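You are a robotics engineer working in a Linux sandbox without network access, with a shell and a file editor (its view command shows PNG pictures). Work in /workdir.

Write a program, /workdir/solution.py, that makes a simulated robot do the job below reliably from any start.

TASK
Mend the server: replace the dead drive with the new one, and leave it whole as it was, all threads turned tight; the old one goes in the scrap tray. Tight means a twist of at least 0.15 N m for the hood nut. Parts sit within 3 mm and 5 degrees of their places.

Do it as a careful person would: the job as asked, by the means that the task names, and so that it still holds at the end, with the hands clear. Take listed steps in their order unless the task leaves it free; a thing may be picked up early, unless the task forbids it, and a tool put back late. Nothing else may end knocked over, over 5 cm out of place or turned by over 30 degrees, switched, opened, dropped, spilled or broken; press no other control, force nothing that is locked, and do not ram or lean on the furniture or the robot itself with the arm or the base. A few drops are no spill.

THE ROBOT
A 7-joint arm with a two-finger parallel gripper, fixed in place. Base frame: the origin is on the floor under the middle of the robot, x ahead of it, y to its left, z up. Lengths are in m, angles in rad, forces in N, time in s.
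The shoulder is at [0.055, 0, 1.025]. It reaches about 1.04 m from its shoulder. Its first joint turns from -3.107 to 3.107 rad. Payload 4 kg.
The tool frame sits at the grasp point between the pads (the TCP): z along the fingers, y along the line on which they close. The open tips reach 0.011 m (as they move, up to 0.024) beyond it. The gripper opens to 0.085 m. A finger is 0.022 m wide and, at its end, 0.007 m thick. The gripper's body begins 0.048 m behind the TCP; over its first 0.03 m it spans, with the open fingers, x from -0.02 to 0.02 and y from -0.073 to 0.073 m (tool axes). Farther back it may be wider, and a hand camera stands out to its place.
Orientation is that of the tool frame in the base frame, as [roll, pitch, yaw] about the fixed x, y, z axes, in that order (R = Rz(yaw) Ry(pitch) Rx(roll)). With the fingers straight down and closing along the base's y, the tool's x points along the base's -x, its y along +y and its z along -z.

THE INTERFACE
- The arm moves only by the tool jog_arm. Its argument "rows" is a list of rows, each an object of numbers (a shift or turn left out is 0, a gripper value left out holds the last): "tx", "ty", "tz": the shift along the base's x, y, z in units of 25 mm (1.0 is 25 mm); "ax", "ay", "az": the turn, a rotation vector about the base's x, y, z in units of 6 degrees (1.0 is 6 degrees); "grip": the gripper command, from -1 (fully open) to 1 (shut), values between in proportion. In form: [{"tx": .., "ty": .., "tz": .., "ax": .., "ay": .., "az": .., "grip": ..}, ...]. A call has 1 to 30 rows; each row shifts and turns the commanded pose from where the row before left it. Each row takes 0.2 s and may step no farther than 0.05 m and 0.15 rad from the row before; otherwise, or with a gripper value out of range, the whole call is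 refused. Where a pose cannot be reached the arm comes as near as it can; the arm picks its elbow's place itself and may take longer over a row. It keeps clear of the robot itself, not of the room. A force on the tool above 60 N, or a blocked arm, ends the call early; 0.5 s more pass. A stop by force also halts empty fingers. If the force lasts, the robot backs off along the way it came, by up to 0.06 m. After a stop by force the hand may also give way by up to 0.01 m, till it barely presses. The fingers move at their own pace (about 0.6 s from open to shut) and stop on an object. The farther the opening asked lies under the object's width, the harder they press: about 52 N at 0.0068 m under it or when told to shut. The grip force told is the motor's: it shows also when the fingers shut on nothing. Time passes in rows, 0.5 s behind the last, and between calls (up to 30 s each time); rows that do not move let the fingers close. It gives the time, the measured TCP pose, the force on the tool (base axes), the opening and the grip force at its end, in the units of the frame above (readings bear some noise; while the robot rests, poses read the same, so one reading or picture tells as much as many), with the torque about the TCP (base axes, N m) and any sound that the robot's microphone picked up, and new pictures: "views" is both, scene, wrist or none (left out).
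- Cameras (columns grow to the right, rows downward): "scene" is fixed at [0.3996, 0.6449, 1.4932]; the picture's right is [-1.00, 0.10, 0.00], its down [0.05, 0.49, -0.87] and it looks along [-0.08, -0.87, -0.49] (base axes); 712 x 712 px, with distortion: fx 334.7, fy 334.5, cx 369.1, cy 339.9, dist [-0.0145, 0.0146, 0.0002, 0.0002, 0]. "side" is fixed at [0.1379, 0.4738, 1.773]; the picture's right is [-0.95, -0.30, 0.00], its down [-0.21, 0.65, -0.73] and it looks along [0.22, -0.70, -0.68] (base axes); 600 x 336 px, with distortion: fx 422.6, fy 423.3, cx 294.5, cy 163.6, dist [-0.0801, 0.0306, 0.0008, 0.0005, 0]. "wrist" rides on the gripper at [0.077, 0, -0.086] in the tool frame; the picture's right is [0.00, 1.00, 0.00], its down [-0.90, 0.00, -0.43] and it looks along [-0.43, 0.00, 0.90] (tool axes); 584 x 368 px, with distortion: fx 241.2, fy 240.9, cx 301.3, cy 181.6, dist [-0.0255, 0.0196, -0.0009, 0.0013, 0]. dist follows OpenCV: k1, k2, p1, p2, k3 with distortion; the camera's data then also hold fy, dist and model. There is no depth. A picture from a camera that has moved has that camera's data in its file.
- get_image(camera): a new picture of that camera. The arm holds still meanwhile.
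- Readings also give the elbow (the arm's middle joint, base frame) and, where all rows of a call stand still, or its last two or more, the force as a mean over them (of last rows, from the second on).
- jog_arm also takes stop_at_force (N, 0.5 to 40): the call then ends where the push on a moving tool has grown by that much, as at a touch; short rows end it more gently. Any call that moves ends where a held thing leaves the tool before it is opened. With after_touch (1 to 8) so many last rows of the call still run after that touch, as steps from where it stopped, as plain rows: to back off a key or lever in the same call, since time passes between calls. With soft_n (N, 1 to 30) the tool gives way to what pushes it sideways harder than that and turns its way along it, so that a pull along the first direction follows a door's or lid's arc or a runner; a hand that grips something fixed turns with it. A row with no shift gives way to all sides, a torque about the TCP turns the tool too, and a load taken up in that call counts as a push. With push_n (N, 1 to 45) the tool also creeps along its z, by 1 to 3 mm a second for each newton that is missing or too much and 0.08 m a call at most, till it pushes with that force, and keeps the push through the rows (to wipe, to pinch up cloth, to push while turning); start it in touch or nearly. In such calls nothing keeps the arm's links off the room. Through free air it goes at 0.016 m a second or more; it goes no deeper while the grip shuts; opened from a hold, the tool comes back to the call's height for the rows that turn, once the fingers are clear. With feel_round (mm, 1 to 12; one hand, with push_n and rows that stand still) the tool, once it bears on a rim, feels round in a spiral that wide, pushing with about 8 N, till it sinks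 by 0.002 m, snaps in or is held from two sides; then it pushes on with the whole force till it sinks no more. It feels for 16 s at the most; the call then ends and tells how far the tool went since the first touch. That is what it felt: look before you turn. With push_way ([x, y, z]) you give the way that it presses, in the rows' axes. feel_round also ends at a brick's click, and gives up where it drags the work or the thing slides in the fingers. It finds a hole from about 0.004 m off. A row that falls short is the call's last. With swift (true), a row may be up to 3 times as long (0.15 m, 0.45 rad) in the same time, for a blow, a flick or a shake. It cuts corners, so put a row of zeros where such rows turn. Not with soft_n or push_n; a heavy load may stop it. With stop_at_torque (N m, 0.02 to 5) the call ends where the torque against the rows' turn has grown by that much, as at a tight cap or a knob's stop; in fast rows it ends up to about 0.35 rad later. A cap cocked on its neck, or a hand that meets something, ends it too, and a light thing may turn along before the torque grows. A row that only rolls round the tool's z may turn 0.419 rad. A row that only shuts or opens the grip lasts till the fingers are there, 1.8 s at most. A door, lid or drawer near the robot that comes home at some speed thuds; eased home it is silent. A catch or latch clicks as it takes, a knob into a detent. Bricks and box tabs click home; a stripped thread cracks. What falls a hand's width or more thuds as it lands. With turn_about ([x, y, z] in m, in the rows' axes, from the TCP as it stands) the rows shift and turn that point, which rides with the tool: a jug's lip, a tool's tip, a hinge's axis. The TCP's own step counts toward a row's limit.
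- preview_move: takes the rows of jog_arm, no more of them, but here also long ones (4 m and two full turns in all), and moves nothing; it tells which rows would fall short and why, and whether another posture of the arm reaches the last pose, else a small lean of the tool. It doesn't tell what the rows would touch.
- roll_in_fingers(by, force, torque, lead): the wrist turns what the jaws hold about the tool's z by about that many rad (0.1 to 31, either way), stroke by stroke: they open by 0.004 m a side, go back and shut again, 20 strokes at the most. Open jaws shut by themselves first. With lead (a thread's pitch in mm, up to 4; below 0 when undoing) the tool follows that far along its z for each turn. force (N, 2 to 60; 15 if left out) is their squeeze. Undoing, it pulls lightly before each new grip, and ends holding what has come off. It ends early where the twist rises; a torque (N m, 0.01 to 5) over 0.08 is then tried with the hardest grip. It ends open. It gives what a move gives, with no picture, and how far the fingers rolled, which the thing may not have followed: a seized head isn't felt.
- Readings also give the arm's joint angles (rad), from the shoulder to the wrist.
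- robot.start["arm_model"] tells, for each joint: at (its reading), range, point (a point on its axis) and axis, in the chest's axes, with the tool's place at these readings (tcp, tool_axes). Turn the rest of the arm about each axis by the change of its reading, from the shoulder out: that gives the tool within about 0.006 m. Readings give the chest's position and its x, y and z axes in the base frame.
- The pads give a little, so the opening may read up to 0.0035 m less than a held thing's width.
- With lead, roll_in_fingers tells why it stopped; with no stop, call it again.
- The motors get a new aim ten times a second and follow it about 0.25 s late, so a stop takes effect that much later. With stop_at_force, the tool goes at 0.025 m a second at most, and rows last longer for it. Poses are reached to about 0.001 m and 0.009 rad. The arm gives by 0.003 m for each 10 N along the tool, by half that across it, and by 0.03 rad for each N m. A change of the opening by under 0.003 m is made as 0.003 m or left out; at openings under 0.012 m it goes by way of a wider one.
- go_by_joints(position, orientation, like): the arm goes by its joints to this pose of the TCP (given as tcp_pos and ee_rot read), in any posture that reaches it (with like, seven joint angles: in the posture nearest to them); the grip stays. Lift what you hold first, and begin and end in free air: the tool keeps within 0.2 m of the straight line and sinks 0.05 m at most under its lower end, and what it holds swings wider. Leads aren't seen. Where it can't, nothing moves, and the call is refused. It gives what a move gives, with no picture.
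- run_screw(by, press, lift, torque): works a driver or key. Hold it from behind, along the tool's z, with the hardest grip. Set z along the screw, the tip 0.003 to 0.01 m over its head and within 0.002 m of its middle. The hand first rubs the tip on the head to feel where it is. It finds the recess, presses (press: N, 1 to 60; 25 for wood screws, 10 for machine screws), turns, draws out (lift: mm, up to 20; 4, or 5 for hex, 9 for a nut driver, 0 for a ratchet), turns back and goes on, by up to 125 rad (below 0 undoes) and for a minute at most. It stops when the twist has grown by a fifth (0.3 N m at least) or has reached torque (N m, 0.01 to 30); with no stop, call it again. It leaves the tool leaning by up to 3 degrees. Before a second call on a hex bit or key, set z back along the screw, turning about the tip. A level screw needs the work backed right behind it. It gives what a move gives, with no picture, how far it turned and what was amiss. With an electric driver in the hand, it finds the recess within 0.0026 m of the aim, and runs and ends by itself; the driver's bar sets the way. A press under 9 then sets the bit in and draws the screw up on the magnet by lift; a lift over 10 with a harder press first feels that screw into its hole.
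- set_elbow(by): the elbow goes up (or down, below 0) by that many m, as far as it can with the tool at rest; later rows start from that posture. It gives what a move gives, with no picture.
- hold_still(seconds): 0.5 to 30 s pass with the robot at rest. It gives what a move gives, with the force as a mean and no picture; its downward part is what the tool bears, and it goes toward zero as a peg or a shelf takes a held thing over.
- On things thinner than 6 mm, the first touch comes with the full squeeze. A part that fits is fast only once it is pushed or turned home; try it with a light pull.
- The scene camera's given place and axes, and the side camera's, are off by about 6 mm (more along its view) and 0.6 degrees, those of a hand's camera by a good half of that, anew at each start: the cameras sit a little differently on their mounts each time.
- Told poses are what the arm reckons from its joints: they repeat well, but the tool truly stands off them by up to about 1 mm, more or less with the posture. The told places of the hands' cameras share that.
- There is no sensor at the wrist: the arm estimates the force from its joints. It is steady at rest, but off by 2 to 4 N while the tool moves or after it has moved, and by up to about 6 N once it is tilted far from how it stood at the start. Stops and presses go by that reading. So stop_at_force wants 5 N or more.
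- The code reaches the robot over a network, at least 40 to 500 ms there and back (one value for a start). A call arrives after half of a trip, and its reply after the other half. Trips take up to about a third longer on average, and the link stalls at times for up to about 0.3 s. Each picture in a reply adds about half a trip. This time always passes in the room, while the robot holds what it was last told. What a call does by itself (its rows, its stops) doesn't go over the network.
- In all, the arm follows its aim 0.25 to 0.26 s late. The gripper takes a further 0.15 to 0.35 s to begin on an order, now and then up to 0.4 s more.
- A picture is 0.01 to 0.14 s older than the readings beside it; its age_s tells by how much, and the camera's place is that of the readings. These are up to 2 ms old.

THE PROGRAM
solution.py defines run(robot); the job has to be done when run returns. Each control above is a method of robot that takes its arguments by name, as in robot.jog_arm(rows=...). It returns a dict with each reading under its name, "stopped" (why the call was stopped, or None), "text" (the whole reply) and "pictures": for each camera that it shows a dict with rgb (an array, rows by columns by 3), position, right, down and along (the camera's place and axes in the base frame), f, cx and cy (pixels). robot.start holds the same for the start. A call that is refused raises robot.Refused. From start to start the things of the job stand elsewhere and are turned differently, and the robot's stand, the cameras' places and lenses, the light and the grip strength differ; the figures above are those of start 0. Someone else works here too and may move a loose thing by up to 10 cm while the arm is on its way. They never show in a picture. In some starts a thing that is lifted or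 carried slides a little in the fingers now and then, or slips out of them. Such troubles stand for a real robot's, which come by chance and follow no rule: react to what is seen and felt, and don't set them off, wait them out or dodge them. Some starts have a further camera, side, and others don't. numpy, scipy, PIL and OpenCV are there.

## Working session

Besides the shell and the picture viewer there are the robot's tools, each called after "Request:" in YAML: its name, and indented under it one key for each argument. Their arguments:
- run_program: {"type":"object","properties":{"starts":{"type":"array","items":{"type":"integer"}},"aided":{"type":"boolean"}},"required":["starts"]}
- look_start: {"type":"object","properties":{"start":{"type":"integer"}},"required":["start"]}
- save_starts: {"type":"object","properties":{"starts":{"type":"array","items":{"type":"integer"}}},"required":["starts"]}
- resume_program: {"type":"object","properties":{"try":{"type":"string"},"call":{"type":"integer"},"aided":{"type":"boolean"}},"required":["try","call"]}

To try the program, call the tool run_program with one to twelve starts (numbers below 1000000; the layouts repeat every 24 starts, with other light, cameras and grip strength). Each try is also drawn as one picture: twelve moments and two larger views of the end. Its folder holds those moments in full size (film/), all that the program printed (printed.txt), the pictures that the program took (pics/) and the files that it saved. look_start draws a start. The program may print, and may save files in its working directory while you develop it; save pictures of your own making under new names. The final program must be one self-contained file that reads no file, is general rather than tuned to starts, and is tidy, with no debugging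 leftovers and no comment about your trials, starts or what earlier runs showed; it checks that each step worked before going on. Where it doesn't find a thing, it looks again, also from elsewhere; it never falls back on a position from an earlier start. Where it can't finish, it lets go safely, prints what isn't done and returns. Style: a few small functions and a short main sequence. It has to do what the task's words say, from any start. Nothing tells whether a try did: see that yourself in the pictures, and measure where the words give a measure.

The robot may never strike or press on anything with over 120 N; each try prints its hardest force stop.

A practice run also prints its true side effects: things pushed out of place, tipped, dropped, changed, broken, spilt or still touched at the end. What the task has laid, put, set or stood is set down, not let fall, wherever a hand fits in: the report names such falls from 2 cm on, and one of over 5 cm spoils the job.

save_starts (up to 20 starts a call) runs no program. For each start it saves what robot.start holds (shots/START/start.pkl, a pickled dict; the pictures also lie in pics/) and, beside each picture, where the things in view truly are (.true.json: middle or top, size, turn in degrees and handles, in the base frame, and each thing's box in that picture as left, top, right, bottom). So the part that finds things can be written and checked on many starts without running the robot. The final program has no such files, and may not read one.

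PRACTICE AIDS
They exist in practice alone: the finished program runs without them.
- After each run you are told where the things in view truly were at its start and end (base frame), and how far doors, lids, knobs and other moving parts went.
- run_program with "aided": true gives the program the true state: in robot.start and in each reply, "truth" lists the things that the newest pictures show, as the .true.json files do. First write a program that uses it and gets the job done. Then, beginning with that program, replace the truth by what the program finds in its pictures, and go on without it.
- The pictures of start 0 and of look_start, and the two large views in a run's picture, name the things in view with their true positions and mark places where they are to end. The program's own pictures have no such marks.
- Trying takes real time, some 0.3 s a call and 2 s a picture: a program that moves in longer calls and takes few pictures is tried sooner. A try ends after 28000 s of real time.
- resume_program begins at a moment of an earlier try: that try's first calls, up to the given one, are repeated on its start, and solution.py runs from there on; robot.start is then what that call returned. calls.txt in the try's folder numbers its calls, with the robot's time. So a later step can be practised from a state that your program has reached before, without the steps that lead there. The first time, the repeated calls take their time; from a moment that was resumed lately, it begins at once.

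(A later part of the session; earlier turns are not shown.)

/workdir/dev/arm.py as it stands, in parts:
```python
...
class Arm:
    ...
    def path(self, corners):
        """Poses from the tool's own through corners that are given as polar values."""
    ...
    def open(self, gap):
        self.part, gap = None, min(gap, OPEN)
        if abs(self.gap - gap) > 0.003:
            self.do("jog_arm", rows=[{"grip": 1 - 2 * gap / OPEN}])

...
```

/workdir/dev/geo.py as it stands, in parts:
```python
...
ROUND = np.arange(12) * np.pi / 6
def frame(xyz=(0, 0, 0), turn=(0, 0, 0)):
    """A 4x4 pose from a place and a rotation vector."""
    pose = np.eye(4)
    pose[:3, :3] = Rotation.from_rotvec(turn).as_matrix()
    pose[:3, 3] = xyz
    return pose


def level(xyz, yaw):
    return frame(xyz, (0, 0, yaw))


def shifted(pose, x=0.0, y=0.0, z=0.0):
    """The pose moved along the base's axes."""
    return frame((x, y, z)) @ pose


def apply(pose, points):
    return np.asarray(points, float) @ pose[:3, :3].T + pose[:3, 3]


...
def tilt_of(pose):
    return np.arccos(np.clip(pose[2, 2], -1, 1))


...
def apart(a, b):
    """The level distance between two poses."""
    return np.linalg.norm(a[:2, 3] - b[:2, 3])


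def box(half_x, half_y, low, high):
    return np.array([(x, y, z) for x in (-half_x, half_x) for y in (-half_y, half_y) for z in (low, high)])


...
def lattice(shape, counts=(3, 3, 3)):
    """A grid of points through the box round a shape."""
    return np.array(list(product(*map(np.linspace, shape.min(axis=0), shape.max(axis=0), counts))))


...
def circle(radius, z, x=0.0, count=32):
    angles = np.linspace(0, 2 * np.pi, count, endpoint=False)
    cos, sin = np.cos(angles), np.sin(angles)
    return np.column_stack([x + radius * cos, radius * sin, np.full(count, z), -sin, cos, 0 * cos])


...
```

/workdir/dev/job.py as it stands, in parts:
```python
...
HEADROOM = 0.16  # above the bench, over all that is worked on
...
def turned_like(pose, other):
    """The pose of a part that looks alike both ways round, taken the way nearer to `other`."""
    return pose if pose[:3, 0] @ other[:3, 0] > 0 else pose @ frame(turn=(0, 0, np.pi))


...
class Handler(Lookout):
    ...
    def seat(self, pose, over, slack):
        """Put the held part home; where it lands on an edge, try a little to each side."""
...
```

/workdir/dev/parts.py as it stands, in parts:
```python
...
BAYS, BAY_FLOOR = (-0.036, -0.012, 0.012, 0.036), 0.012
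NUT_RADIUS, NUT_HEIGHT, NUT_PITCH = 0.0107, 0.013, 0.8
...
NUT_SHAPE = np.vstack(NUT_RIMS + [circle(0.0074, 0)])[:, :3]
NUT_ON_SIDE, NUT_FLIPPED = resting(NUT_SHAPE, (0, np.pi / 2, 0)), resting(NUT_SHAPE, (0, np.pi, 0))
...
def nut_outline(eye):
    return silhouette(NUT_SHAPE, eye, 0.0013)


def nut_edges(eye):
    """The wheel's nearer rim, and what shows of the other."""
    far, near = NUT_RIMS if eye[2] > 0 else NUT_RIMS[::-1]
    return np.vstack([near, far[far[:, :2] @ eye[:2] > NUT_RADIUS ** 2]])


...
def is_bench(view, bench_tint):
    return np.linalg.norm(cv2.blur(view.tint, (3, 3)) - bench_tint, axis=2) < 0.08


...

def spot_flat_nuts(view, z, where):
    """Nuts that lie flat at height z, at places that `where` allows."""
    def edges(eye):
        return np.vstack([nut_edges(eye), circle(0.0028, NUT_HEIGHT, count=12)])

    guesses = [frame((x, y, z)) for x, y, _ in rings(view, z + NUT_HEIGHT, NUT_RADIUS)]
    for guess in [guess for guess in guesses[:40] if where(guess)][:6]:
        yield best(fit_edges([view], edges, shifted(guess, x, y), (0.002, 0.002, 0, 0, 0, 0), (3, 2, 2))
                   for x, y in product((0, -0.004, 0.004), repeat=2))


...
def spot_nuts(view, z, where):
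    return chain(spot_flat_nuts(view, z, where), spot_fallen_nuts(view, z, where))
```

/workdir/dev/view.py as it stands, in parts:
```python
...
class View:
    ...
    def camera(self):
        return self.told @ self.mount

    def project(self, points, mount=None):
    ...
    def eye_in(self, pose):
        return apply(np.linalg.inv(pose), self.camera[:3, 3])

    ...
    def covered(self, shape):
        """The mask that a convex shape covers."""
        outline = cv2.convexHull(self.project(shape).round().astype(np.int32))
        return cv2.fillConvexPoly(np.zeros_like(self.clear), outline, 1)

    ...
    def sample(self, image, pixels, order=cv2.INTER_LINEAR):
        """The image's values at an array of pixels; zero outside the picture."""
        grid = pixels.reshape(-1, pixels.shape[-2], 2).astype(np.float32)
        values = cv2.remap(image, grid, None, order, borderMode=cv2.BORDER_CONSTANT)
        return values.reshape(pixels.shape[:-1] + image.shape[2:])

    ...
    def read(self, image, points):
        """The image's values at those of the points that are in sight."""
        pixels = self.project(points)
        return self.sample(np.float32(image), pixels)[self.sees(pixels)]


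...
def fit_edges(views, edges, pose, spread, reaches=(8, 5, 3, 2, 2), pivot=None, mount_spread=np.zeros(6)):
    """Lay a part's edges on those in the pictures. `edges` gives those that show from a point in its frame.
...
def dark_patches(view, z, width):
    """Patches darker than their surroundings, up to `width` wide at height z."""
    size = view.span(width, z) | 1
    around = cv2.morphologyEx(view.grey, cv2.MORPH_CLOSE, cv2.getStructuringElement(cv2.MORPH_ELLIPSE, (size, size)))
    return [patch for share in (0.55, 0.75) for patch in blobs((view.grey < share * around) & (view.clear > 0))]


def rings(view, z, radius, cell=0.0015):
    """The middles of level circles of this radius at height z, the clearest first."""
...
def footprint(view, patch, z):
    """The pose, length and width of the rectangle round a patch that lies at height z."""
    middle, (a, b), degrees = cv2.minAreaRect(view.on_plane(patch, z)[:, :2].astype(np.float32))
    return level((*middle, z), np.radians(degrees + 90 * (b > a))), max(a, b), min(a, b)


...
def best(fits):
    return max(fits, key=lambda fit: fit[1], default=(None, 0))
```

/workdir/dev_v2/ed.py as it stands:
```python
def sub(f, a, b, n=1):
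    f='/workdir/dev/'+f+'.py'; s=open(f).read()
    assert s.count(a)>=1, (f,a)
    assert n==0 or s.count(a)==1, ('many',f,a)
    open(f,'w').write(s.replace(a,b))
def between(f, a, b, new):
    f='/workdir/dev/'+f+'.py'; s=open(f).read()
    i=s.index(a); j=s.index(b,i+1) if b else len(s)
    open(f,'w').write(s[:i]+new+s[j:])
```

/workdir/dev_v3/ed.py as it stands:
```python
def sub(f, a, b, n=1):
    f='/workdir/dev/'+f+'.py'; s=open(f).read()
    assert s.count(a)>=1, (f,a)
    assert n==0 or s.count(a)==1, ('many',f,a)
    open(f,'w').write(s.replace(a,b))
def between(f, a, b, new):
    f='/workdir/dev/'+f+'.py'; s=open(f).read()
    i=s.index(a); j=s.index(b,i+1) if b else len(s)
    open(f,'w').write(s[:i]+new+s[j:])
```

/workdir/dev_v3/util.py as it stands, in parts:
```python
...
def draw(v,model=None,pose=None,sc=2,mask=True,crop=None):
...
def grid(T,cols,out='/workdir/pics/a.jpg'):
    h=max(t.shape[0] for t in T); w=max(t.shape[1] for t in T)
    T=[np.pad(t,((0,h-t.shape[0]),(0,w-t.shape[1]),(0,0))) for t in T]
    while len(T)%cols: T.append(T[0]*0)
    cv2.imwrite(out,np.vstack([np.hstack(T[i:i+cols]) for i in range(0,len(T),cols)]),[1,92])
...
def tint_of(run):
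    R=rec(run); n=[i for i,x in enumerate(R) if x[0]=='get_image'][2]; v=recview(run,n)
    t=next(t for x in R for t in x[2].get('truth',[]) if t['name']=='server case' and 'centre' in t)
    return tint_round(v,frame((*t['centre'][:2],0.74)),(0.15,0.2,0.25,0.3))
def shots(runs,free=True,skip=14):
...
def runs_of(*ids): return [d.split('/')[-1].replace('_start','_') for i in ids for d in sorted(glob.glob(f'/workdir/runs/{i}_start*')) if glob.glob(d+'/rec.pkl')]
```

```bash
        """Line up before a part, put the fingers round it and grasp it."""
        self.arm.open(width + PLAY)
        pose = self.line_up(part, pose, grip, 0.06 if part.shape is DRIVE_SHAPE else 0.035)
        self.arm.glide(pose @ grip, 0.003, 8)
        self.arm.grasp(part, pose, width)

    def fetch(self, part, pose):
        """Take a nut or a drive by the straight grip. One that lies or stands awkwardly is first set up elsewhere."""
        for _ in range(5):
            detour, _, _ = self.try_best(list(grips_on(part)),
                                         lambda way: way[0] + self.awkwardness(pose @ way[1], min(way[2] + PLAY, OPEN)),
                                         lambda way: self.take(part, pose, *way[1:]))
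            if not detour:
                return
            self.lift(0.04)
            self.park(pose)
            pose = self.find_nut() if part is NUT else self.find_drive(part)
        raise Setback(f"the {part.name} can't be set upright")

    def lift(self, to, force=15):
        """Lift the hand straight up, till it and its load are this high over the bench."""
        by = self.bench + to + self.arm.depth(self.arm.tool) - self.arm.tool[2, 3]
        self.arm.glide(shifted(self.arm.aim, z=max(by, 0)), 0.004, force)

    def check_load(self):
        """See how the held part lies now: it may have slid along the fingers, or swung between them."""
        arm = self.arm
        if arm.part is not NUT:
            view, spread = arm.look(past_load=False), (0.003, 0.001, 0.003, 0.01, 0.04, 0.01)
            guesses = [arm.tool @ frame((0, 0, slide), (0, swing, 0)) @ arm.load
                       for slide in (0, -0.003, 0.003, 0.006, 0.009) for swing in np.linspace(-0.16, 0.16, 9)]
            pose, share = best(fit_edges([view], arm.part.edges, guess, spread, (5, 3, 2, 2), arm.tool)
                               for guess in guesses)
            if share > 0.8:
                arm.load = np.linalg.inv(arm.tool) @ pose

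    def lower(self, pose, over):
        """Lower the held part from `over` a pose till it bears on something. Gives how high it stopped."""
        self.arm.move(self.arm.placing(shifted(pose, z=over)))
        for _ in range(2):
            self.arm.touch(over + 0.012)
            over = self.arm.held[2, 3] - pose[2, 3]
            if over < 0.002:
                break
        if over < -0.009:
            raise Setback(f"nothing was felt under the {self.arm.part.name}")
        return over

    def seat(self, pose, over, slack):
        """Put the held part home; where it lands on an edge, try a little to each side."""
        self.go(self.arm.placing(shifted(pose, z=over)))
        self.check_load()
        around = [(radius * np.cos(turn), radius * np.sin(turn), 0) for radius in (0.0012, 0.0024) for turn in ROUND[::2]]
        for count, offset in enumerate([(0, 0, 0)] * 2 + around):
            if self.lower(pose @ frame(offset), over) < slack:
                return
            self.arm.move(shifted(self.arm.aim, z=0.006))
            if count % 4 == 0:
                self.check_load()
            over = self.arm.held[2, 3] - pose[2, 3]
        raise Setback(f"the {self.arm.part.name} doesn't go home")

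    def let_go(self):
        """Open the fingers and draw them back."""
        if self.arm.part:
            self.places[self.arm.part.name] = self.arm.held
        self.arm.open(self.arm.gap + PLAY)
        self.arm.move(backed(self.arm.aim, 0.04), 0.008)

    def park(self, near):
        """Set the held part down on bare bench near a pose: upright if it can be, else with its top toward the robot."""
        arm, part = self.arm, self.arm.part
        spot = self.free_spot(near, part.shape, part.room)
        outward = level((0, 0, 0), arm.bearing(spot))[:3, 0]
        stances = [resting(part.shape, quarter * np.pi / 2 * arm.load[1, :3]) for quarter in (0, 1, -1, 2)]
        poses = [spot @ frame(turn=(0, 0, turn)) @ stance for turn in ROUND for stance in stances]

        def cost(pose):
            return 5 * tilt_of(pose) + pose[:3, 2] @ outward + self.awkwardness(arm.placing(pose), arm.width + PLAY)

        try:
            pose = self.try_best(poses if part.holds else [spot], cost if part.holds else tilt_of,
                                 lambda pose: self.go(arm.placing(shifted(pose, z=0.03))))
        finally:
            self.map.mark(spot, part.shape)
        self.check_load()
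        if self.lower(pose, 0.02) > 0.008:
            raise Setback(f"the place for the {part.name} is taken")
        self.let_go()

    def free_hand(self):
        """Put down what the hand holds, on a bare spot or else on what is under it, and lift the hand clear."""
        for _ in range(3):
            with suppress(Setback):
                if self.arm.part:
                    self.lift(HEADROOM)
                    self.park(self.arm.held)
        if self.arm.part or self.arm.pinching:
            self.arm.touch(0.3, pace=0.004)
            self.let_go()
        self.lift(HEADROOM)


# ---------------------------------------------------------------- the job

NUT_GRIP, HANDLE_GRIP, DRIVE_GRIP = 0.0255, HOOD_HEIGHT + 0.0255, 0.093  # the TCP's height over the part's foot


class Job(Handler):
    """The steps of the job. Each begins by looking how things stand, so it can be taken again after a setback."""

    def __init__(self, robot):
        super().__init__(robot)
        self.home = self.bay = None
        self.drift = np.zeros(2)

    # ---- the server as a whole

    def within_reach(self, server):
        places = [(x, 0, HOOD_TOP + 0.06) for x in STUDS] + [(x, 0, HEADROOM + 0.095) for x in BAYS]
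        return all(self.arm.reaches(server @ hand(place)) for place in places)

    def carry_server(self, target):
        """Take the shut server by the ends of its handle, just off the bench, to another place.

        The hand leans far, since the arm can't lift that weight with its wrist stretched out over it.
        The server swings as it hangs, so it lands a little off; the next carry allows for that drift.
        """
        arm = self.arm
        self.take(SERVER, self.server, hand((0, -0.01, HOOD_TOP + 0.0245), np.pi / 2, 0.9), HANDLE_LENGTH)
        way = shifted(target, *-self.drift) @ np.linalg.inv(level((*arm.held[:2, 3], self.bench), yaw_of(arm.held)))
        try:
            arm.move(shifted(arm.aim, z=0.015), 0.002)
            arm.glide(way @ arm.aim, 0.002, 25)
        finally:
            if arm.part:
                arm.move(shifted(arm.aim, z=-0.018), 0.001)
                self.let_go()
        self.server = target
        self.find_server()
        self.drift += self.server[:2, 3] - target[:2, 3]

    def bring_server_near(self):
        self.find_server()
        if self.within_reach(self.server):
            return
        self.home = self.server if self.home is None else self.home
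        self.map_bench()
        self.map.mark(self.server, SERVER_SHAPE, bare=True, margin=0.015)
        spots = self.map.spots(self.server, SERVER_SHAPE, SERVER.room)
        target = next((spot for spot in spots if self.within_reach(spot @ frame((0, 0.012, 0)))), None)
        if target is None:
            raise Setback("there is no room for the server within reach")
        self.carry_server(target)
        if not self.within_reach(self.server):
            raise Setback("the server is still out of reach")

    def put_server_back(self):
        self.find_server()
        for _ in range(3):
            if self.home is None or apart(self.server, self.home) < 0.0025:
                return
            self.carry_server(self.home)
        if apart(self.server, self.home) > 0.01:
            raise Setback("the server isn't back in its place")

    # ---- the nuts

    def over_stud(self, stud):
        """Line the fingers up over a stud. Gives the grip of a nut that is home there."""
        if not self.arm.part:
            self.arm.open(2 * NUT_RADIUS + PLAY)
        grip = hand((stud, 0, HOOD_TOP + NUT_GRIP), np.pi / 2)
        self.server = self.line_up(SERVER, self.server, grip, 0.035)
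        return self.server @ grip

    def nut_height(self, stud):
        """How high a nut stands over the hood on this stud; None if there is none."""
        view, seat = self.arm.look(), self.server @ frame((stud, 0, HOOD_TOP))
        beside = np.vstack([edge((-0.01, y, 0), (0.01, y, 0)) for y in (-0.027, 0.017)])
        on_nut, on_hood = (np.median(view.read(view.grey, apply(seat, points[:, :3])))
                           for points in (circle(0.008, NUT_HEIGHT / 2), beside))
        if on_nut > 0.53 * on_hood:
            return None
        nut, _ = best(fit_edges([view], nut_edges, shifted(seat, z=z), (0.001, 0.0003, 0.003, 0, 0, 0), (4, 3, 2))
                      for z in (0, 0.003, 0.006, 0.009))
        return nut[2, 3] - seat[2, 3]

    def turn_nut(self, place, **roll):
        """Roll the nut between the fingers, which are first set straight at this place over its stud."""
        self.arm.move(hand(place, yaw_of(self.arm.aim)))
        stopped = self.arm.do("roll_in_fingers", **roll)
        if "on nothing" in stopped:
            self.arm.open(2 * NUT_RADIUS + PLAY)
            raise Setback("the nut has left its stud")
        return stopped

    def unscrew(self, grip, way_up):
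        """Turn the nut between the fingers off its stud, and lift it away."""
        place = grip[:3, 3]
        for _ in range(7):
            if "come off" in self.turn_nut(place, by=-12.0, lead=-NUT_PITCH, force=25):
                self.arm.grasp(NUT, self.arm.tool @ np.linalg.inv(hand((0, 0, NUT_GRIP))) @ way_up, 2 * NUT_RADIUS)
                return self.lift(HEADROOM, 8)
            place = (*place[:2], self.arm.tool[2, 3])
        raise Setback("the nut doesn't come off")

    def park_nut(self, side):
        """Put the held nut before a corner of the server, and leave room for the hood."""
        self.map.mark(self.free_spot(self.server, HOOD_SHAPE, HOOD.room), HOOD_SHAPE)
        self.park(self.server @ frame((2 * side, -0.12, 0)))

    def take_nut_off(self, stud):
        self.map_bench()
        self.find_server()
        grip = self.over_stud(stud)
        if self.nut_height(stud) is not None:
            self.arm.glide(grip, 0.003, 8)
            self.unscrew(grip, np.eye(4))
        elif (nut := self.nut_on_hood()) is not None:
            self.fetch(NUT, nut)
        else:
            return
        self.park_nut(stud)

    def put_nut_on(self, stud):
        self.map_bench()
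        self.find_server()
        grip = start = self.over_stud(stud)
        if self.nut_height(stud) is None:
            self.fetch(NUT, self.find_nut())
            self.lift(0.02)
            grip = self.over_stud(stud)
            self.seat(level(apply(self.server, (stud, 0, HOOD_TOP + 0.005)), yaw_of(grip @ self.arm.load)), 0.03, 0.0025)
            self.arm.part, start = None, self.arm.tool
        else:
            self.arm.glide(grip, 0.003, 8)
        for torque in [0.25] * 6 + [0.18] * 2:
            if "torque asked" in self.turn_nut(start[:3, 3], by=12.0, lead=NUT_PITCH, force=15, torque=torque):
                break
            start = grip
        else:
            self.unscrew(grip, NUT_FLIPPED)
            raise Setback("the nut doesn't get tight, as if it were upside down")
        self.over_stud(stud)
        height = self.nut_height(stud)
        if height is None or height > 0.0035:
            raise Setback("the nut isn't down on the hood")

    # ---- the hood

    def stands_at(self, pose, height):
        return tilt_of(pose) < 0.03 and abs(pose[2, 3] - self.bench - height) < 0.005

    def take_hood(self, hood):
        self.take(HOOD, hood, self.handier((0, 0, HANDLE_GRIP), hood, self.server), HANDLE_WIDTH)

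    def take_hood_off(self):
        self.map_bench()
        hood = self.find_hood()
        if not self.stands_at(hood, 0):
            self.take_hood(hood)
            self.lift(HEADROOM, 12)
            self.park(self.server)

    def put_hood_on(self):
        if self.stands_at(self.find_hood(), CASE_HEIGHT):
            return
        self.find_case()
        self.server = self.line_up(CASE, self.server, self.handier((0, 0, CASE_HEIGHT + HANDLE_GRIP), self.server), 0.04)
        self.take_hood(self.find_hood())
        self.lift(0.02)
        self.seat(shifted(self.server, z=CASE_HEIGHT), HEADROOM - CASE_HEIGHT, 0.002)
        self.let_go()
        if not self.stands_at(self.find_hood(), CASE_HEIGHT):
            raise Setback("the hood isn't on the case")

    # ---- the drives

    def over_bay(self, bay):
        """Line the open fingers up over a bay. Gives the pose of a drive that is home there, and its grip."""
        grip = self.handier((0, 0, DRIVE_GRIP), self.server)
        self.server = self.line_up(CASE, self.server, shifted(grip, x=bay, z=BAY_FLOOR), 0.06)
        return self.server @ frame((bay, 0, BAY_FLOOR)), grip

    def dead_bay(self):
        """The bay in which a drive's shoulders are red."""
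        self.find_case()
        view = self.arm.look()
        shoulders = np.array(list(product((-0.003, 0, 0.003), (-0.031, -0.027, 0.027, 0.031), [BAY_FLOOR + DRIVE_BODY])))
        shares = [view.read(is_red(view), apply(self.server, shoulders + (x, 0, 0))).sum() / len(shoulders) for x in BAYS]
        if max(shares) < 0.3:
            raise Setback("no dead drive is to be seen")
        return BAYS[np.argmax(shares)]

    def unplug(self):
        """Pull the held drive off its plug. With its elbow lower the arm pulls harder."""
        start = self.arm.aim
        for _ in range(3):
            self.arm.move(shifted(start, z=0.03), 0.001)
            if self.arm.tool[2, 3] > start[2, 3] + 0.015:
                return
            self.arm.move(start)
            self.arm.do("set_elbow", by=-0.08)
        self.let_go()
        raise Setback("the drive doesn't come off its plug")

    def lay_in(self, tray):
        """Lay the held drive flat: set its foot down at a slant, then let it swing down between the pads."""
        arm = self.arm
        quarter = min(range(4), key=lambda each: abs(wrap(yaw_of(tray) + each * np.pi / 2 - arm.bearing(tray))))
        foot = tray @ level((0, 0, TRAY_FLOOR + DRIVE_THICKNESS / 2), quarter * np.pi / 2) @ frame((0.055, 0, 0))

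        def tool(slant, lean):
            return foot @ hand((-DRIVE_GRIP * np.sin(slant), 0, DRIVE_GRIP * np.cos(slant)), 0, lean)

        view = self.look_from(shifted(tool(0.9, 0.9), z=HEADROOM))
        floor = view.read(is_orange(view), apply(tray, 0.85 * lattice(TRAY_SHAPE, (9, 9, 1))))
        if floor.sum() < 0.75 * len(floor):
            raise Setback("the tray is no longer where it was seen")
        self.go(shifted(tool(0.9, 0.9), z=0.02))
        if not arm.touch(0.035):
            raise Setback("the tray's floor was not felt")
        for slant in np.linspace(1.0, 1.4, 5):
            if arm.move(tool(slant, 0.9 - 0.7 * (slant - 0.9)), 0.002, stop_at_force=20):
                break
        self.let_go()

    def is_scrapped(self, tray):
        middle = apply(np.linalg.inv(tray) @ self.find_drive(DEAD_DRIVE), (0, 0, DRIVE_HEIGHT / 2))
        return (np.abs(middle[:2]) < TRAY_SHAPE[:, :2].max(axis=0) - 0.015).all()

    def scrap_dead_drive(self):
        self.map_bench()
        tray = self.find_tray()
        if self.bay is None:
            bay = self.dead_bay()
            drive, grip = self.over_bay(bay)
            self.arm.glide(drive @ grip, 0.003, 8)
            self.arm.grasp(DEAD_DRIVE, drive, DRIVE_WIDTH)
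            self.bay = bay
        elif self.is_scrapped(tray):
            return
        else:
            self.fetch(DEAD_DRIVE, self.places[DEAD_DRIVE.name])
        self.unplug()
        self.lift(HEADROOM)
        self.lay_in(tray)
        if not self.is_scrapped(tray):
            raise Setback("the dead drive isn't in the tray")

    def fit_new_drive(self):
        self.map_bench()
        self.find_case()
        home, grip = self.over_bay(self.bay)
        drive = self.find_drive(NEW_DRIVE)
        if apart(drive, home) > 0.008 or tilt_of(drive) > 0.3:
            self.fetch(NEW_DRIVE, drive)
            self.lift(0.04)
            self.seat(turned_like(home, home @ grip @ self.arm.load), HEADROOM - BAY_FLOOR, 0.006)
            drive = self.arm.held
            self.let_go()
        self.press_home(home @ shifted(grip, z=DRIVE_HEIGHT + tip_reach(0) - DRIVE_GRIP), drive[2, 3] - home[2, 3])

    def press_home(self, tool, over):
        """Press on the tab of a drive that stands `over` its place with the shut finger tips, till its plug snaps."""
        arm, start = self.arm, shifted(tool, z=over + 0.02)
        self.go(start)
        arm.open(0)
        arm.touch(over + 0.028)
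        while "snap" not in arm.sounds and arm.aim[2, 3] > tool[2, 3] - 0.04 and arm.reading["ft_force"][2] < 50:
            arm.move(shifted(arm.aim, z=-0.003))
        arm.move(start)
        if "snap" not in arm.sounds:
            raise Setback("the new drive didn't snap in")


def attempt(job, step, tries=6):
    """Take a step, again after a setback. Gives the last setback if it can't be done."""
    for _ in range(tries):
        try:
            return step()
        except Setback as setback:
            last = setback
        with suppress(Setback):
            job.free_hand()
    return last


def run(robot):
    job = Job(robot)
    steps = [("find the server", job.survey),
             ("feel the bench", job.feel_bench),
             ("check the hand's camera", job.calibrate),
             ("bring the server within reach", job.bring_server_near),
             ("take the first nut off", lambda: job.take_nut_off(STUDS[0])),
             ("take the second nut off", lambda: job.take_nut_off(STUDS[1])),
             ("take the hood off", job.take_hood_off),
             ("put the dead drive in the scrap tray", job.scrap_dead_drive),
             ("plug the new drive in", job.fit_new_drive),
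             ("put the hood on", job.put_hood_on),
             ("screw the first nut tight", lambda: job.put_nut_on(STUDS[0])),
             ("screw the second nut tight", lambda: job.put_nut_on(STUDS[1])),
             ("put the server back in its place", job.put_server_back)]
    for count, (name, step) in enumerate(steps):
        setback = attempt(job, step)
        if setback:
            print(f"Could not {name}: {setback}. Not done: {', '.join(name for name, _ in steps[count:])}.")
            return
    print("The server is mended.")
EOF
python3 - <<'EOF'
import sys; sys.path.insert(0,'/workdir/dev')
from ed import *
sub('geo','from itertools import chain, product','from contextlib import suppress\nfrom itertools import chain, islice, product')
sub('parts','DRIVE_SHAPE = box(0.008, 0.037, 0, DRIVE_HEIGHT)\n','DRIVE_SHAPE, DRIVE_NECK = box(0.008, 0.037, 0, DRIVE_HEIGHT), np.array([0, 0, 0.07])\n')
sub('wrap','_SKIP = {"go", "look_from",','_SKIP = {"awkwardness", "looks_from", "search", "note", "colour", "look_again", "go", "look_from",')
sub('wrap','("line_up", "calibrate", "refit")','("look_again", "calibrate", "measure")')
sub('wrap','''_run = run
''','''_match = match_masks


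def match_masks(*a, **k):
    r = _match(*a, **k)
    _say("   masks", _fmt(r))
    return r


_run = run
''')
sub('wrap','''    if not sys._getframe(1).f_code.co_name.startswith("spot_"):''','''    if not sys._getframe(1).f_code.co_name.startswith(("spot_", "match_")):''')
EOF
dev/build.sh dev; python3 dev/lint.py; grep -h "preview_move" runs/021_start40/calls.txt | head -2; python3 - <<'EOF'
import pickle
R=pickle.load(open('/workdir/runs/021_start40/rec.pkl','rb'))
print([x[2]['text'] for x in R if x[0]=='preview_move'][0])
EOF
```

```text
1669 /workdir/solution.py
undefined set()
unused set()
attr? set()
long [830, 1113, 1131, 1294, 1330, 1350, 1351] 1473
1 0.4 s preview_move
5 11.9 s preview_move
every row is in reach
```

Request:
run_program:
  starts: [38,45,39]
  aided: true

```text
start 38: the program ran to its end; ended at 2125 s after 664 calls; force stops 0; side effects: none; picture: runs/023_start38/film.png
truly, at the start (base frame, m): server case middle [0.421, 0.535, 0.811], turned 0.0 degrees; server hood middle [0.421, 0.535, 0.856], turned 0.0 degrees; new drive middle [0.631, 0.556, 0.801], turned 0.0 degrees; hood nut middle [0.357, 0.535, 0.878], turned 0.0 degrees; hood nut middle [0.485, 0.535, 0.878], turned 0.0 degrees; scrap tray top [0.181, 0.564, 0.744], turned 0.0 degrees
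truly, at the end (base frame, m): server case middle [0.421, 0.536, 0.811], turned 0.0 degrees; server hood middle [0.421, 0.537, 0.856], turned 0.0 degrees; new drive middle [0.433, 0.536, 0.81], turned -180.0 degrees; hood nut middle [0.485, 0.536, 0.878], turned 165.0 degrees; hood nut middle [0.357, 0.536, 0.878], turned -83.0 degrees; dead drive middle [0.18, 0.556, 0.751], turned -91.0 degrees; scrap tray top [0.181, 0.564, 0.744], turned 0.0 degrees; scrap tray middle [0.181, 0.564, 0.757], turned 0.0 degrees; spare drive tray middle [0.63, 0.556, 0.752], turned 0.0 degrees; server leaflet middle [0.465, 0.864, 0.873], turned 12.0 degrees
The server is mended.

start 45: the program ran to its end; ended at 1628 s after 586 calls; force stops 0; side effects: none; picture: runs/023_start45/film.png
truly, at the start (base frame, m): server case middle [0.568, -0.486, 0.811], turned -133.0 degrees; server hood middle [0.568, -0.486, 0.856], turned -133.0 degrees; new drive middle [0.353, -0.636, 0.801], turned -135.0 degrees; hood nut middle [0.612, -0.439, 0.878], turned -133.0 degrees; hood nut middle [0.524, -0.532, 0.878], turned -133.0 degrees; scrap tray top [0.679, -0.325, 0.744], turned -135.0 degrees
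truly, at the end (base frame, m): server case middle [0.568, -0.486, 0.811], turned -134.0 degrees; server hood middle [0.569, -0.486, 0.856], turned -133.0 degrees; new drive middle [0.559, -0.495, 0.81], turned 46.0 degrees; hood nut middle [0.612, -0.44, 0.878], turned -164.0 degrees; hood nut middle [0.524, -0.532, 0.878], turned -135.0 degrees; dead drive middle [0.671, -0.318, 0.751], turned 136.0 degrees; scrap tray top [0.679, -0.325, 0.744], turned -135.0 degrees; scrap tray middle [0.679, -0.325, 0.757], turned -135.0 degrees; server leaflet middle [0.697, -0.675, 0.873], turned -148.0 degrees; spare drive tray middle [0.354, -0.636, 0.752], turned -135.0 degrees
The server is mended.

start 39: the program ran to its end; ended at 1766 s after 617 calls; force stops 0; side effects: none; picture: runs/023_start39/film.png
truly, at the start (base frame, m): server case middle [0.405, -0.576, 0.811], turned -139.0 degrees; server hood middle [0.405, -0.576, 0.856], turned -139.0 degrees; new drive middle [0.177, -0.672, 0.801], turned -135.0 degrees; hood nut middle [0.453, -0.534, 0.878], turned -139.0 degrees; hood nut middle [0.356, -0.618, 0.878], turned -139.0 degrees; scrap tray top [0.502, -0.361, 0.744], turned -135.0 degrees; scrap tray middle [0.502, -0.361, 0.757], turned -135.0 degrees; server leaflet middle [0.545, -0.685, 0.873], turned -136.0 degrees
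truly, at the end (base frame, m): server case middle [0.404, -0.575, 0.811], turned -139.0 degrees; server hood middle [0.405, -0.575, 0.856], turned -139.0 degrees; new drive middle [0.395, -0.583, 0.81], turned -139.0 degrees; hood nut middle [0.356, -0.617, 0.878], turned -174.0 degrees; hood nut middle [0.453, -0.533, 0.878], turned 102.0 degrees; dead drive middle [0.496, -0.352, 0.751], turned 131.0 degrees; scrap tray top [0.502, -0.361, 0.744], turned -135.0 degrees; server leaflet middle [0.545, -0.685, 0.873], turned -136.0 degrees; scrap tray middle [0.502, -0.361, 0.757], turned -135.0 degrees; spare drive tray middle [0.177, -0.672, 0.752], turned -135.0 degrees
The server is mended.
```

```bash
cd /workdir && python3 - <<'EOF'
import sys; sys.path.insert(0,'/workdir/dev')
from ed import *
sub('job','self.seat(turned_like(home, home @ grip @ self.arm.load), HEADROOM - BAY_FLOOR, 0.006)','self.seat(home, HEADROOM - BAY_FLOOR, 0.006)')
EOF
cat > dev/t41.py <<'EOF'
exec(open('/workdir/dev/util.py').read())
import time
P=[];F=[];N=0
for run,n,v,T in shots(runs_of('022','023'),skip=3):
    c=[t for t in T if t['name']=='server hood' and t['centre'][2]>0.85 and t['tilt']==0]
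    if not c: continue
    srv=level((*c[0]['centre'][:2],0.74),np.radians(c[0]['yaw']))
    if apart(srv,v.camera)>0.03 or not 1.04<v.camera[2,3]<1.09: continue
    def loose(pose):
        x,y,_=np.abs(apply(np.linalg.inv(srv),pose[:3,3])); return x<0.08 and y<0.05 and np.hypot(x-0.064,y)>0.011
    real=[t for t in T if t['name']=='hood nut' and t['centre'][2]>0.87 and loose(frame(t['centre']))]
    t0=time.time()
    nut,s=best(f for f in spot_nuts(v,0.872,loose) if loose(f[0]))
    N+=1
    if real: P.append((run,n,round(s,2),real[0]['tilt'],None if nut is None else (round(apart(nut,frame(real[0]['centre']))*1000,1),round(tilt_of(nut),1))))
    else: F.append((round(s,2),run,n,None if nut is None else np.round(apply(np.linalg.inv(srv),nut[:3,3]),3).tolist()))
print(N,time.time()-t0); print(P); print(sorted(F,key=lambda f:-f[0])[:6])
EOF
python3 dev/t41.py | cut -c1-1200
```

```text
137 0.10558891296386719
[('022_59', 154, np.float64(0.92), 0, (np.float64(1.3), np.float64(0.0))), ('022_59', 169, np.float64(0.94), 0, (np.float64(1.4), np.float64(0.0)))]
[(0, '022_48', 28, None), (0, '022_48', 52, None), (0, '022_48', 55, None), (0, '022_48', 107, None), (0, '022_48', 167, None), (0, '022_50', 28, None)]
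```

```bash
cd /workdir && cat > dev/t42.py <<'EOF'
exec(open('/workdir/dev/util.py').read())
import time,collections
tints={}
good=collections.defaultdict(list); bad=[]
for run in runs_of('022','023'):
    try: tint=tint_of(run)
    except StopIteration: continue
    for _,n,v,T in shots([run],skip=14):
        nuts=[t for t in T if t['name']=='hood nut' and t['centre'][2]<0.77 and t['centre'][2]>0.7]
        if not nuts or v.camera[2,3]<1.04: continue
        side=[t for t in nuts if 30<t['tilt']<150]
        if not side and n%5: continue
        def amid(pose,radius=0.022):
            around=np.vstack([circle(s*radius,0.74)[:,:3] for s in (1,1.3,1.6)]); b=v.read(isb,around+(*pose[:2,3],0)); return b.sum()>0.27*len(b)
        isb=is_bench(v,tint)
        fits=[f for f in spot_nuts(v,0.74,amid) if amid(f[0])]
        for t in nuts:
            c=frame(t['centre']); near=apart(c,v.camera)<0.1
            m=[f for f in fits if apart(f[0]@frame((0,0,0.0065)),c)<0.01]
            p,s=best(m)
            if t in side or near:
                other=max([f[1] for f in m if abs(tilt_of(f[0])-tilt_of(p))>0.5]+[0]) if m else 0
                good[('side' if t in side else 'flat','near' if near else 'far')].append((run,n,round(s,2),round(other,2),None if p is None else (round(apart(p@frame((0,0,0.0065)),c)*1000,1),round(tilt_of(p),1),round(np.degrees(np.arctan2(p[1,2],p[0,2]))))))
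        bad+=[(round(f[1],2),run,n,round(tilt_of(f[0]),1),np.round(f[0][:2,3],2).tolist()) for f in fits if min(apart(f[0],frame(t['centre'])) for t in T if t['name']=='hood nut')>0.015]
for k,g in good.items():
    print(k,len(g)); print(g if k[0]=='side' else [x[2:] for x in g])
print(len(bad),sorted(bad)[::-1][:10])
EOF
python3 dev/t42.py | sed 's/np.float64//g' | cut -c1-2600
```

```text
('flat', 'near') 37
[((0.64), (0.6), ((0.9), (0.0), 0)), ((0.79), (0.71), ((1.3), (0.0), 0)), (0, 0, None), ((1.0), (0.71), ((0.4), (0.0), 0)), ((1.0), (0.75), ((0.5), (0.0), 0)), ((0.9), (0.8), ((0.8), (0.0), 0)), ((0.93), (0.75), ((1.0), (0.0), 0)), ((0.95), (0.8), ((0.3), (0.0), 0)), ((0.9), 0, ((0.3), (0.0), 0)), ((0.95), (0.8), ((0.5), (0.0), 0)), ((1.0), (0.8), ((1.3), (0.0), 0)), ((0.93), (0.75), ((0.9), (0.0), 0)), ((0.81), 0, ((1.3), (0.0), 0)), ((0.77), (0.6), ((1.2), (0.0), 0)), ((1.0), (0.9), ((2.9), (0.0), 0)), ((0.74), (0.65), ((1.1), (0.0), 0)), ((0.88), (0.5), ((1.1), (0.0), 0)), ((1.0), 0, ((0.1), (0.0), 0)), ((1.0), (0.35), ((0.3), (0.0), 0)), ((0.85), (0.5), ((0.9), (0.0), 0)), ((1.0), (0.75), ((0.6), (0.0), 0)), ((0.88), (0.65), ((0.8), (0.0), 0)), ((0.9), 0, ((1.6), (0.0), 0)), ((0.79), 0, ((1.5), (0.0), 0)), ((0.9), (0.55), ((2.5), (1.6), -118)), (0, 0, None), (0, 0, None), ((0.76), (0.55), ((0.5), (0.0), 0)), ((0.61), 0, ((3.5), (0.0), 0)), ((0.86), (0.65), ((1.4), (0.0), 0)), ((0.79), 0, ((0.9), (0.0), 0)), ((1.0), (0.35), ((1.0), (0.0), 0)), ((1.0), (0.75), ((0.3), (0.0), 0)), ((1.0), (0.76), ((0.8), (0.0), 0)), ((0.97), (0.7), ((0.5), (0.0), 0)), ((0.97), (0.65), ((0.8), (0.0), 0)), ((0.87), (0.55), ((0.9), (0.0), 0))]
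('side', 'far') 66
[('022_52', 142, 0, 0, None), ('022_52', 145, 0, 0, None), ('022_52', 148, (0.61), 0, ((3.2), (0.0), 0)), ('022_52', 160, 0, 0, None), ('022_52', 163, 0, 0, None), ('022_52', 166, (0.55), 0, ((5.8), (0.0), 0)), ('022_52', 182, 0, 0, None), ('022_52', 185, 0, 0, None), ('022_52', 188, (0.63), 0, ((3.1), (0.0), 0)), ('022_52', 227, 0, 0, None), ('022_52', 230, 0, 0, None), ('022_52', 233, (0.66), 0, ((3.0), (0.0), 0)), ('022_52', 236, 0, 0, None), ('022_52', 239, 0, 0, None), ('022_52', 262, 0, 0, None), ('022_52', 265, 0, 0, None), ('022_52', 268, (0.57), 0, ((6.8), (0.0), 0)), ('022_52', 274, 0, 0, None), ('022_52', 286, 0, 0, None), ('022_52', 289, 0, 0, None), ('022_52', 292, (0.62), 0, ((7.2), (0.0), 0)), ('022_52', 295, 0, 0, None), ('022_52', 298, (0.45), 0, ((8.1), (1.6), 174)), ('022_52', 315, 0, 0, None), ('022_52', 318, 0, 0, None), ('022_52', 321, (0.61), 0, ((2.7), (0.0), 0)), ('022_52', 324, (0.8), 0, ((0.4), (1.6), -143)), ('022_52', 327, (0.8), 0, ((3.3), (1.6), 106)), ('022_52', 330, (0.67), (0.52), ((4.2), (1.6), -151)), ('022_58', 98, (1.0), (0.52), ((1.7), (1.6), 75)), ('022_58', 104, (1.0), 0, ((2.8), (1.6), 66)), ('022_58', 107, (1.0), (0.46), ((1.9), (1.6), -96)), ('022_58', 110, (1.0), (0.6), ((1.5), (1.6), -96)), ('022_58', 113, (1.0), (0.51), ((1.9), (1.6), -93)), ('022_58', 116, (0.71), 0, ((2.3), (0.0), 0)), ('022_58', 119, (1.0), (0.57), ((2.0), (1.6), 76)), ('022_58', 125, (1.0), 0, ((3.2), (1.6), 66)), ('022_58', 149, (1.0), (0.57), ((1.9), (1.6), 77)), ('022_58', 155, (1.0), 0, ((2.9), (1.6), 67)), ('022_58', 158, 0, 0, None), ('022_58', 161, (0.71), 0, ((2.1), (0.0), 0)), ('022_58', 164, 0, 0, None), ('022_58', 167, (1.0), (0.55), ((1.9), (1.6), 77)), ('022_58', 173, (1.0), 0, ((2.1), (1.6), 74)), ('022_58', 176, (0.63),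 0, ((3.1), (0.0), 0)), ('022_58', 210, (1.0), (0.62), ((1.7), (1.6), 75)), ('022_58', 216, (1.0), 0, ((3.4), (1.6), 66)), ('022_58', 219, (1.0), (0.6), ((1.9), (1.6), 75)), ('022_58', 225, (0.68), 0, ((2.8), (0.0), 0)), ('022_58', 228, (0.67), 0, ((2.3), (0.0), 0)), ('022_58', 245, (1.0), (0.57), ((1.6), (1.6), 87)), ('022_58', 251, (1.0), 0, ((2.4), (1.6), 66)), ('022_58', 254, (0.67), 0, ((2.9), (0.0), 0)), ('022_58', 257, (1.0), (0.81), ((1.0), (1.6), 87)), ('022_58', 260, 0, 0, None), ('022_58', 263, (0.67), 0, ((2.4), (0.0), 0)), ('022_58', 266, (0.67), 0, ((2.3), (0.0), 0)), ('022_58', 269, (1.0), (0.52), ((1.5), (1.6), 75)), ('022_58', 275, (1.0), 0, ((2.0), (1.6), 72)), ('022_58', 278, (1.0), (0.6), ((1.7), (1.6), 74)), ('022_58', 281, 0, 0, None), ('022_58', 296, (1.0), (0.52), ((1.5), (1.6), 75)),
('side', 'near') 20
[('022_52', 151, 0, 0, None), ('022_52', 154, 0, 0, None), ('022_52', 157, (0.81), 0, ((3.7), (1.6), -35)), ('022_52', 169, 0, 0, None), ('022_52', 191, 0, 0, None), ('022_52', 242, 0, 0, None), ('022_52', 245, 0, 0, None), ('022_52', 271, 0, 0, None), ('022_52', 277, (0.85), (0.64), ((0.5), (1.6), -142)), ('022_52', 280, 0, 0, None), ('022_52', 283, 0, 0, None), ('022_58', 101, (0.75), (0.69), ((5.0), (1.6), 51)), ('022_58', 122, (0.95), (0.64), ((2.8), (1.6), -83)), ('022_58', 152, (0.95), (0.64), ((2.2), (1.6), -92)), ('022_58', 170, (0.8), (0.6), ((2.5), (1.6), 111)), ('022_58', 213, (0.85), (0.48), ((2.0), (1.6), 95)), ('022_58', 222, (1.0), (0.38), ((1.4), (1.6), -96)), ('022_58', 248, (0.8), (0.67), ((2.3), (1.6), -90)), ('022_58', 272, (0.75), (0.67), ((4.7), (1.6), -127)), ('022_58', 299, (0.8), (0.68), ((2.9), (1.6), -87))]
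534 [((1.0), '022_66', 200, (1.6), [0.35, -0.61]), ((1.0), '022_66', 160, (1.6), [0.81, -0.43]), ((1.0), '022_66', 160, (1.6), [0.81, -0.43]), ((1.0), '022_66', 90, (1.6), [0.81, -0.43]), ((1.0), '022_66', 90, (1.6), [0.81, -0.43]), ((1.0), '022_61', 255, (1.6), [-0.05, -0.7]), ((1.0), '022_61', 255, (1.6), [-0.05, -0.7]), ((1.0), '022_58', 275, (1.6), [0.3, -0.61]), ((1.0), '022_58', 275, (1.6), [0.3, -0.61]), ((1.0), '022_58', 251, (1.6), [0.3, -0.6])]
```

```bash
cd /workdir && cat > dev/t43.py <<'EOF'
exec(open('/workdir/dev/util.py').read())
import collections
def fallen(view,z,where):
    for patch in dark_patches(view, z, 0.04):
        middle, length, width = footprint(view, patch, z + NUT_RADIUS)
        place = frame((*middle[:2, 3], z))
        if 0.016 < length < 0.034 and width > 0.008 and where(place):
            def cover(pose):
                m=view.covered(apply(pose,NUT_SHAPE)); i=m[patch[:,1],patch[:,0]].sum()
                return i/(m.sum()+len(patch)-i)
            p,s=best(fit_edges([view], nut_outline, place @ frame(turn=(0, 0, turn)) @ NUT_ON_SIDE,(0.003, 0.003, 0, 0, 0, 0.3), (4, 3, 2, 2), place) for turn in ROUND)
            yield p,s,cover(p),np.median(view.grey[patch[:,1],patch[:,0]])/np.median(view.read(view.grey,apply(place,circle(0.025,0)[:,:3])))
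G=collections.defaultdict(list); IM=[]
for run in runs_of('022','023'):
    try: tint=tint_of(run)
    except StopIteration: continue
    for _,n,v,T in shots([run],skip=14):
        if not 1.04<v.camera[2,3]<1.09 or not T: continue
        isb=is_bench(v,tint)
        def amid(pose,radius=0.022):
            if apart(pose,v.camera)>0.12: return False
            around=np.vstack([circle(s*radius,0.74)[:,:3] for s in (1,1.3,1.6)]); b=v.read(isb,around+(*pose[:2,3],0)); return b.sum()>0.27*len(b)
        B={}
        for p,s,iou,dark in fallen(v,0.74,amid):
            t=[t for t in T if t['name']=='hood nut' and apart(frame(t['centre']),p@frame((0,0,0.0065)))<0.012 and t['centre'][2]<0.77]
            k='none' if not t else 'side' if 30<t[0]['tilt']<150 else 'flat'
            key=(k,round(p[0,3],2),round(p[1,3],2)) if k=='none' else (k,tuple(t[0]['centre']))
            if key not in B or s*iou>B[key][0]*B[key][1]: B[key]=(s,iou,dark,run,n,p)
        for key,b in B.items():
            G[key[0]].append(b[:3])
            if key[0]!='side' and b[0]*b[1]>0.5:
                c=v.project(b[5][None,:3,3])[0].astype(int)
                if 25<c[0]<555 and 25<c[1]<340:
                    im=draw(v,nut_outline(v.eye_in(b[5])),b[5],3,crop=(c[0]-25,c[1]-25,c[0]+25,c[1]+25)); cv2.putText(im,f"{run[4:]}:{n} {b[0]:.2f} {b[1]:.2f}",(2,12),0,0.45,(0,255,255)); IM.append(im)
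for k,g in G.items():
    g=np.array(sorted(g,key=lambda x:-x[0]*x[1])); print(k,len(g)); print(np.round(g[:16].T,2))
if IM: grid(IM[:14],7)
EOF
rm -f pics/a.jpg; python3 dev/t43.py | cut -c1-200
```

```text
flat 97
[[0.9  0.85 0.9  0.9  0.9  0.86 0.86 0.85 1.   0.8  0.75 0.8  0.75 0.73 0.8  0.7 ]
 [0.84 0.88 0.82 0.82 0.78 0.8  0.8  0.79 0.66 0.74 0.77 0.71 0.76 0.76 0.69 0.75]
 [0.46 0.67 0.58 0.59 0.56 0.57 0.46 0.54 0.74 0.65 0.62 0.67 0.6  0.58 0.66 0.63]]
none 28
[[0.75 0.65 0.65 0.65 0.65 0.55 0.5  0.5  0.59 0.65 0.5  0.45 0.45 0.4  0.4  0.35]
 [0.55 0.57 0.47 0.44 0.43 0.47 0.51 0.51 0.4  0.36 0.47 0.5  0.49 0.55 0.52 0.57]
 [0.71 0.42 0.46 0.47 0.72 0.47 0.49 0.43 0.51 0.51 0.37 0.57 0.51 0.46 0.54 0.47]]
side 4
[[1.   0.8  1.   0.81]
 [0.85 0.78 0.62 0.36]
 [0.38 0.57 0.42 0.43]]
```

View /workdir/pics/a.jpg

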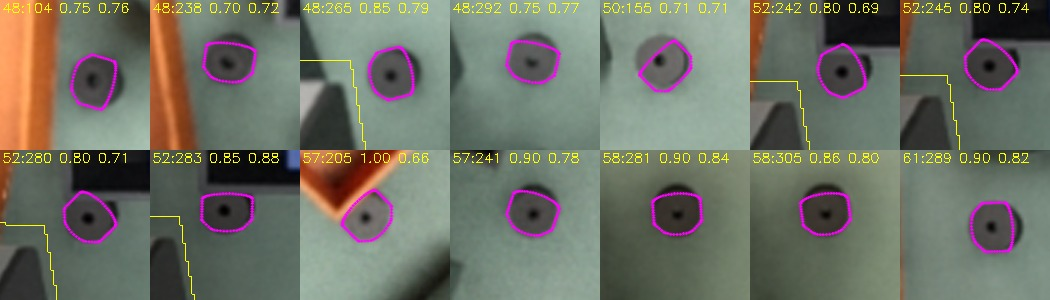

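```bash
cd /workdir && python3 - <<'EOF'
import sys; sys.path.insert(0,'/workdir/dev')
from ed import *
between('parts','def spot_flat_nuts',None,'''def shows_hole(view, place):
    """Whether the middle is dark, as it is in a nut that lies flat at this place."""
    middle, around = (view.sample(view.grey, view.project(apply(place, points))) for points in
                      (lattice(box(0.002, 0.002, NUT_HEIGHT, NUT_HEIGHT), (5, 5, 1)), circle(0.006, NUT_HEIGHT)[:, :3]))
    return middle.min() < 0.8 * np.percentile(around, 25)


def spot_flat_nuts(view, z, where):
    """Nuts that lie flat at height z, at places that `where` allows."""
    def edges(eye):
        return np.vstack([nut_edges(eye), circle(0.0028, NUT_HEIGHT, count=12)])

    guesses = [frame((x, y, z)) for x, y, _ in rings(view, z + NUT_HEIGHT, NUT_RADIUS)]
    for guess in [guess for guess in guesses[:40] if where(guess)][:6]:
        nut, share = best(fit_edges([view], edges, shifted(guess, x, y), (0.002, 0.002, 0, 0, 0, 0), (3, 2, 2))
                          for x, y in product((0, -0.004, 0.004), repeat=2))
        yield nut, share if shows_hole(view, nut) else 0.6 * share


def spot_fallen_nuts(view, z, where):
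    """Nuts that lie on their side at height z, at places that `where` allows."""
    for patch in dark_patches(view, z, 0.04):
        middle, length, width = footprint(view, patch, z + NUT_RADIUS)
        place = frame((*middle[:2, 3], z))
        if 0.016 < length < 0.034 and width > 0.008 and where(place):
            nut, share = best(fit_edges([view], nut_outline, place @ frame(turn=(0, 0, turn)) @ NUT_ON_SIDE,
                                        (0.003, 0.003, 0, 0, 0, 0.3), (4, 3, 2, 2), place) for turn in ROUND)
            mask = view.covered(apply(nut, NUT_SHAPE))
            common = mask[patch[:, 1], patch[:, 0]].sum()
            share = (share + common / (mask.sum() + len(patch) - common)) / 2
            yield nut, 0.6 * share if shows_hole(view, place) else share


def spot_nuts(view, z, where):
    return chain(spot_flat_nuts(view, z, where), spot_fallen_nuts(view, z, where))
''')
EOF
cat > dev/t44.py <<'EOF'
exec(open('/workdir/dev/util.py').read())
import collections
def ratio(view,place):
    middle, around = (view.sample(view.grey, view.project(apply(place, points))) for points in (lattice(box(0.002, 0.002, NUT_HEIGHT, NUT_HEIGHT), (5, 5, 1)), circle(0.006, NUT_HEIGHT)[:, :3]))
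    return middle.min()/np.percentile(around,25)
G=collections.defaultdict(list); bad=[]
for run in runs_of('021','022','023'):
    try: tint=tint_of(run)
    except StopIteration: continue
    for _,n,v,T in shots([run],skip=14):
        if not 1.04<v.camera[2,3]<1.09 or not T: continue
        nuts=[t for t in T if t['name']=='hood nut' and 0.7<t['centre'][2]<0.77 and apart(frame(t['centre']),v.camera)<(0.1 if 30<t['tilt']<150 else 0.04)]
        if not nuts: continue
        isb=is_bench(v,tint)
        def amid(pose,radius=0.022):
            if apart(pose,v.camera)>0.12: return False
            around=np.vstack([circle(s*radius,0.74)[:,:3] for s in (1,1.3,1.6)]); b=v.read(isb,around+(*pose[:2,3],0)); return b.sum()>0.27*len(b)
        fits=list(spot_nuts(v,0.74,amid))
        for t in nuts:
            m=[f for f in fits if apart(f[0]@frame((0,0,0.0065)),frame(t['centre']))<0.012]
            fl,a=best(f for f in m if tilt_of(f[0])<1); sd,b=best(f for f in m if tilt_of(f[0])>1)
            G['side' if 30<t['tilt']<150 else 'flat'].append((a,b,ratio(v,fl) if fl is not None else np.nan,int(run[4:]),n))
        bad+=[round(f[1],2) for f in fits if min(apart(f[0],frame(t['centre'])) for t in T if t['name']=='hood nut')>0.02]
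for k,g in G.items():
    g=np.array(sorted(g)); print(k,len(g)); print(np.round(g[:14].T,2)); print('ratio',np.round(np.nanpercentile(g[:,2],[0,50,90,100]),2),'fallen max',g[:,1].max())
print(sorted(bad)[::-1][:8])
EOF
python3 dev/t44.py | sed 's/np.float64//g' | cut -c1-200
```

```text
flat 48
[[  0.     0.     0.34   0.66   0.77   0.83   0.83   0.83   0.83   0.83   0.87   0.87   0.87   0.87]
 [  0.     0.     0.     0.37   0.38   0.33   0.35   0.36   0.39   0.41   0.37   0.37   0.38   0.4 ]
 [   nan    nan   0.94   0.55   0.6    0.51   0.5    0.48   0.53   0.62   0.36   0.47   0.55   0.67]
 [ 52.    67.    65.    48.    57.    42.    36.    41.    45.    43.    36.    45.    37.    47.  ]
 [100.    98.    98.    98.   150.   391.   533.   360.   513.   365.   443.   510.   359.   513.  ]]
ratio [0.24 0.47 0.61 0.94] fallen max 0.6920411985018726
side 12
[[  0.     0.     0.     0.     0.     0.     0.     0.     0.     0.     0.23   0.38]
 [  0.     0.     0.     0.     0.     0.     0.     0.     0.     0.35   0.92   0.79]
 [   nan    nan    nan    nan    nan    nan    nan    nan    nan    nan   1.38   1.33]
 [ 52.    52.    52.    52.    52.    52.    52.    52.    52.    52.    58.    52.  ]
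 [151.   154.   169.   191.   242.   245.   271.   280.   283.   157.   222.   277.  ]]
ratio [1.33 1.35 1.37 1.38] fallen max 0.9241071428571428
[(0.5), (0.45), (0.38), (0.3), (0.3), (0.27), (0.26), (0.25)]
```

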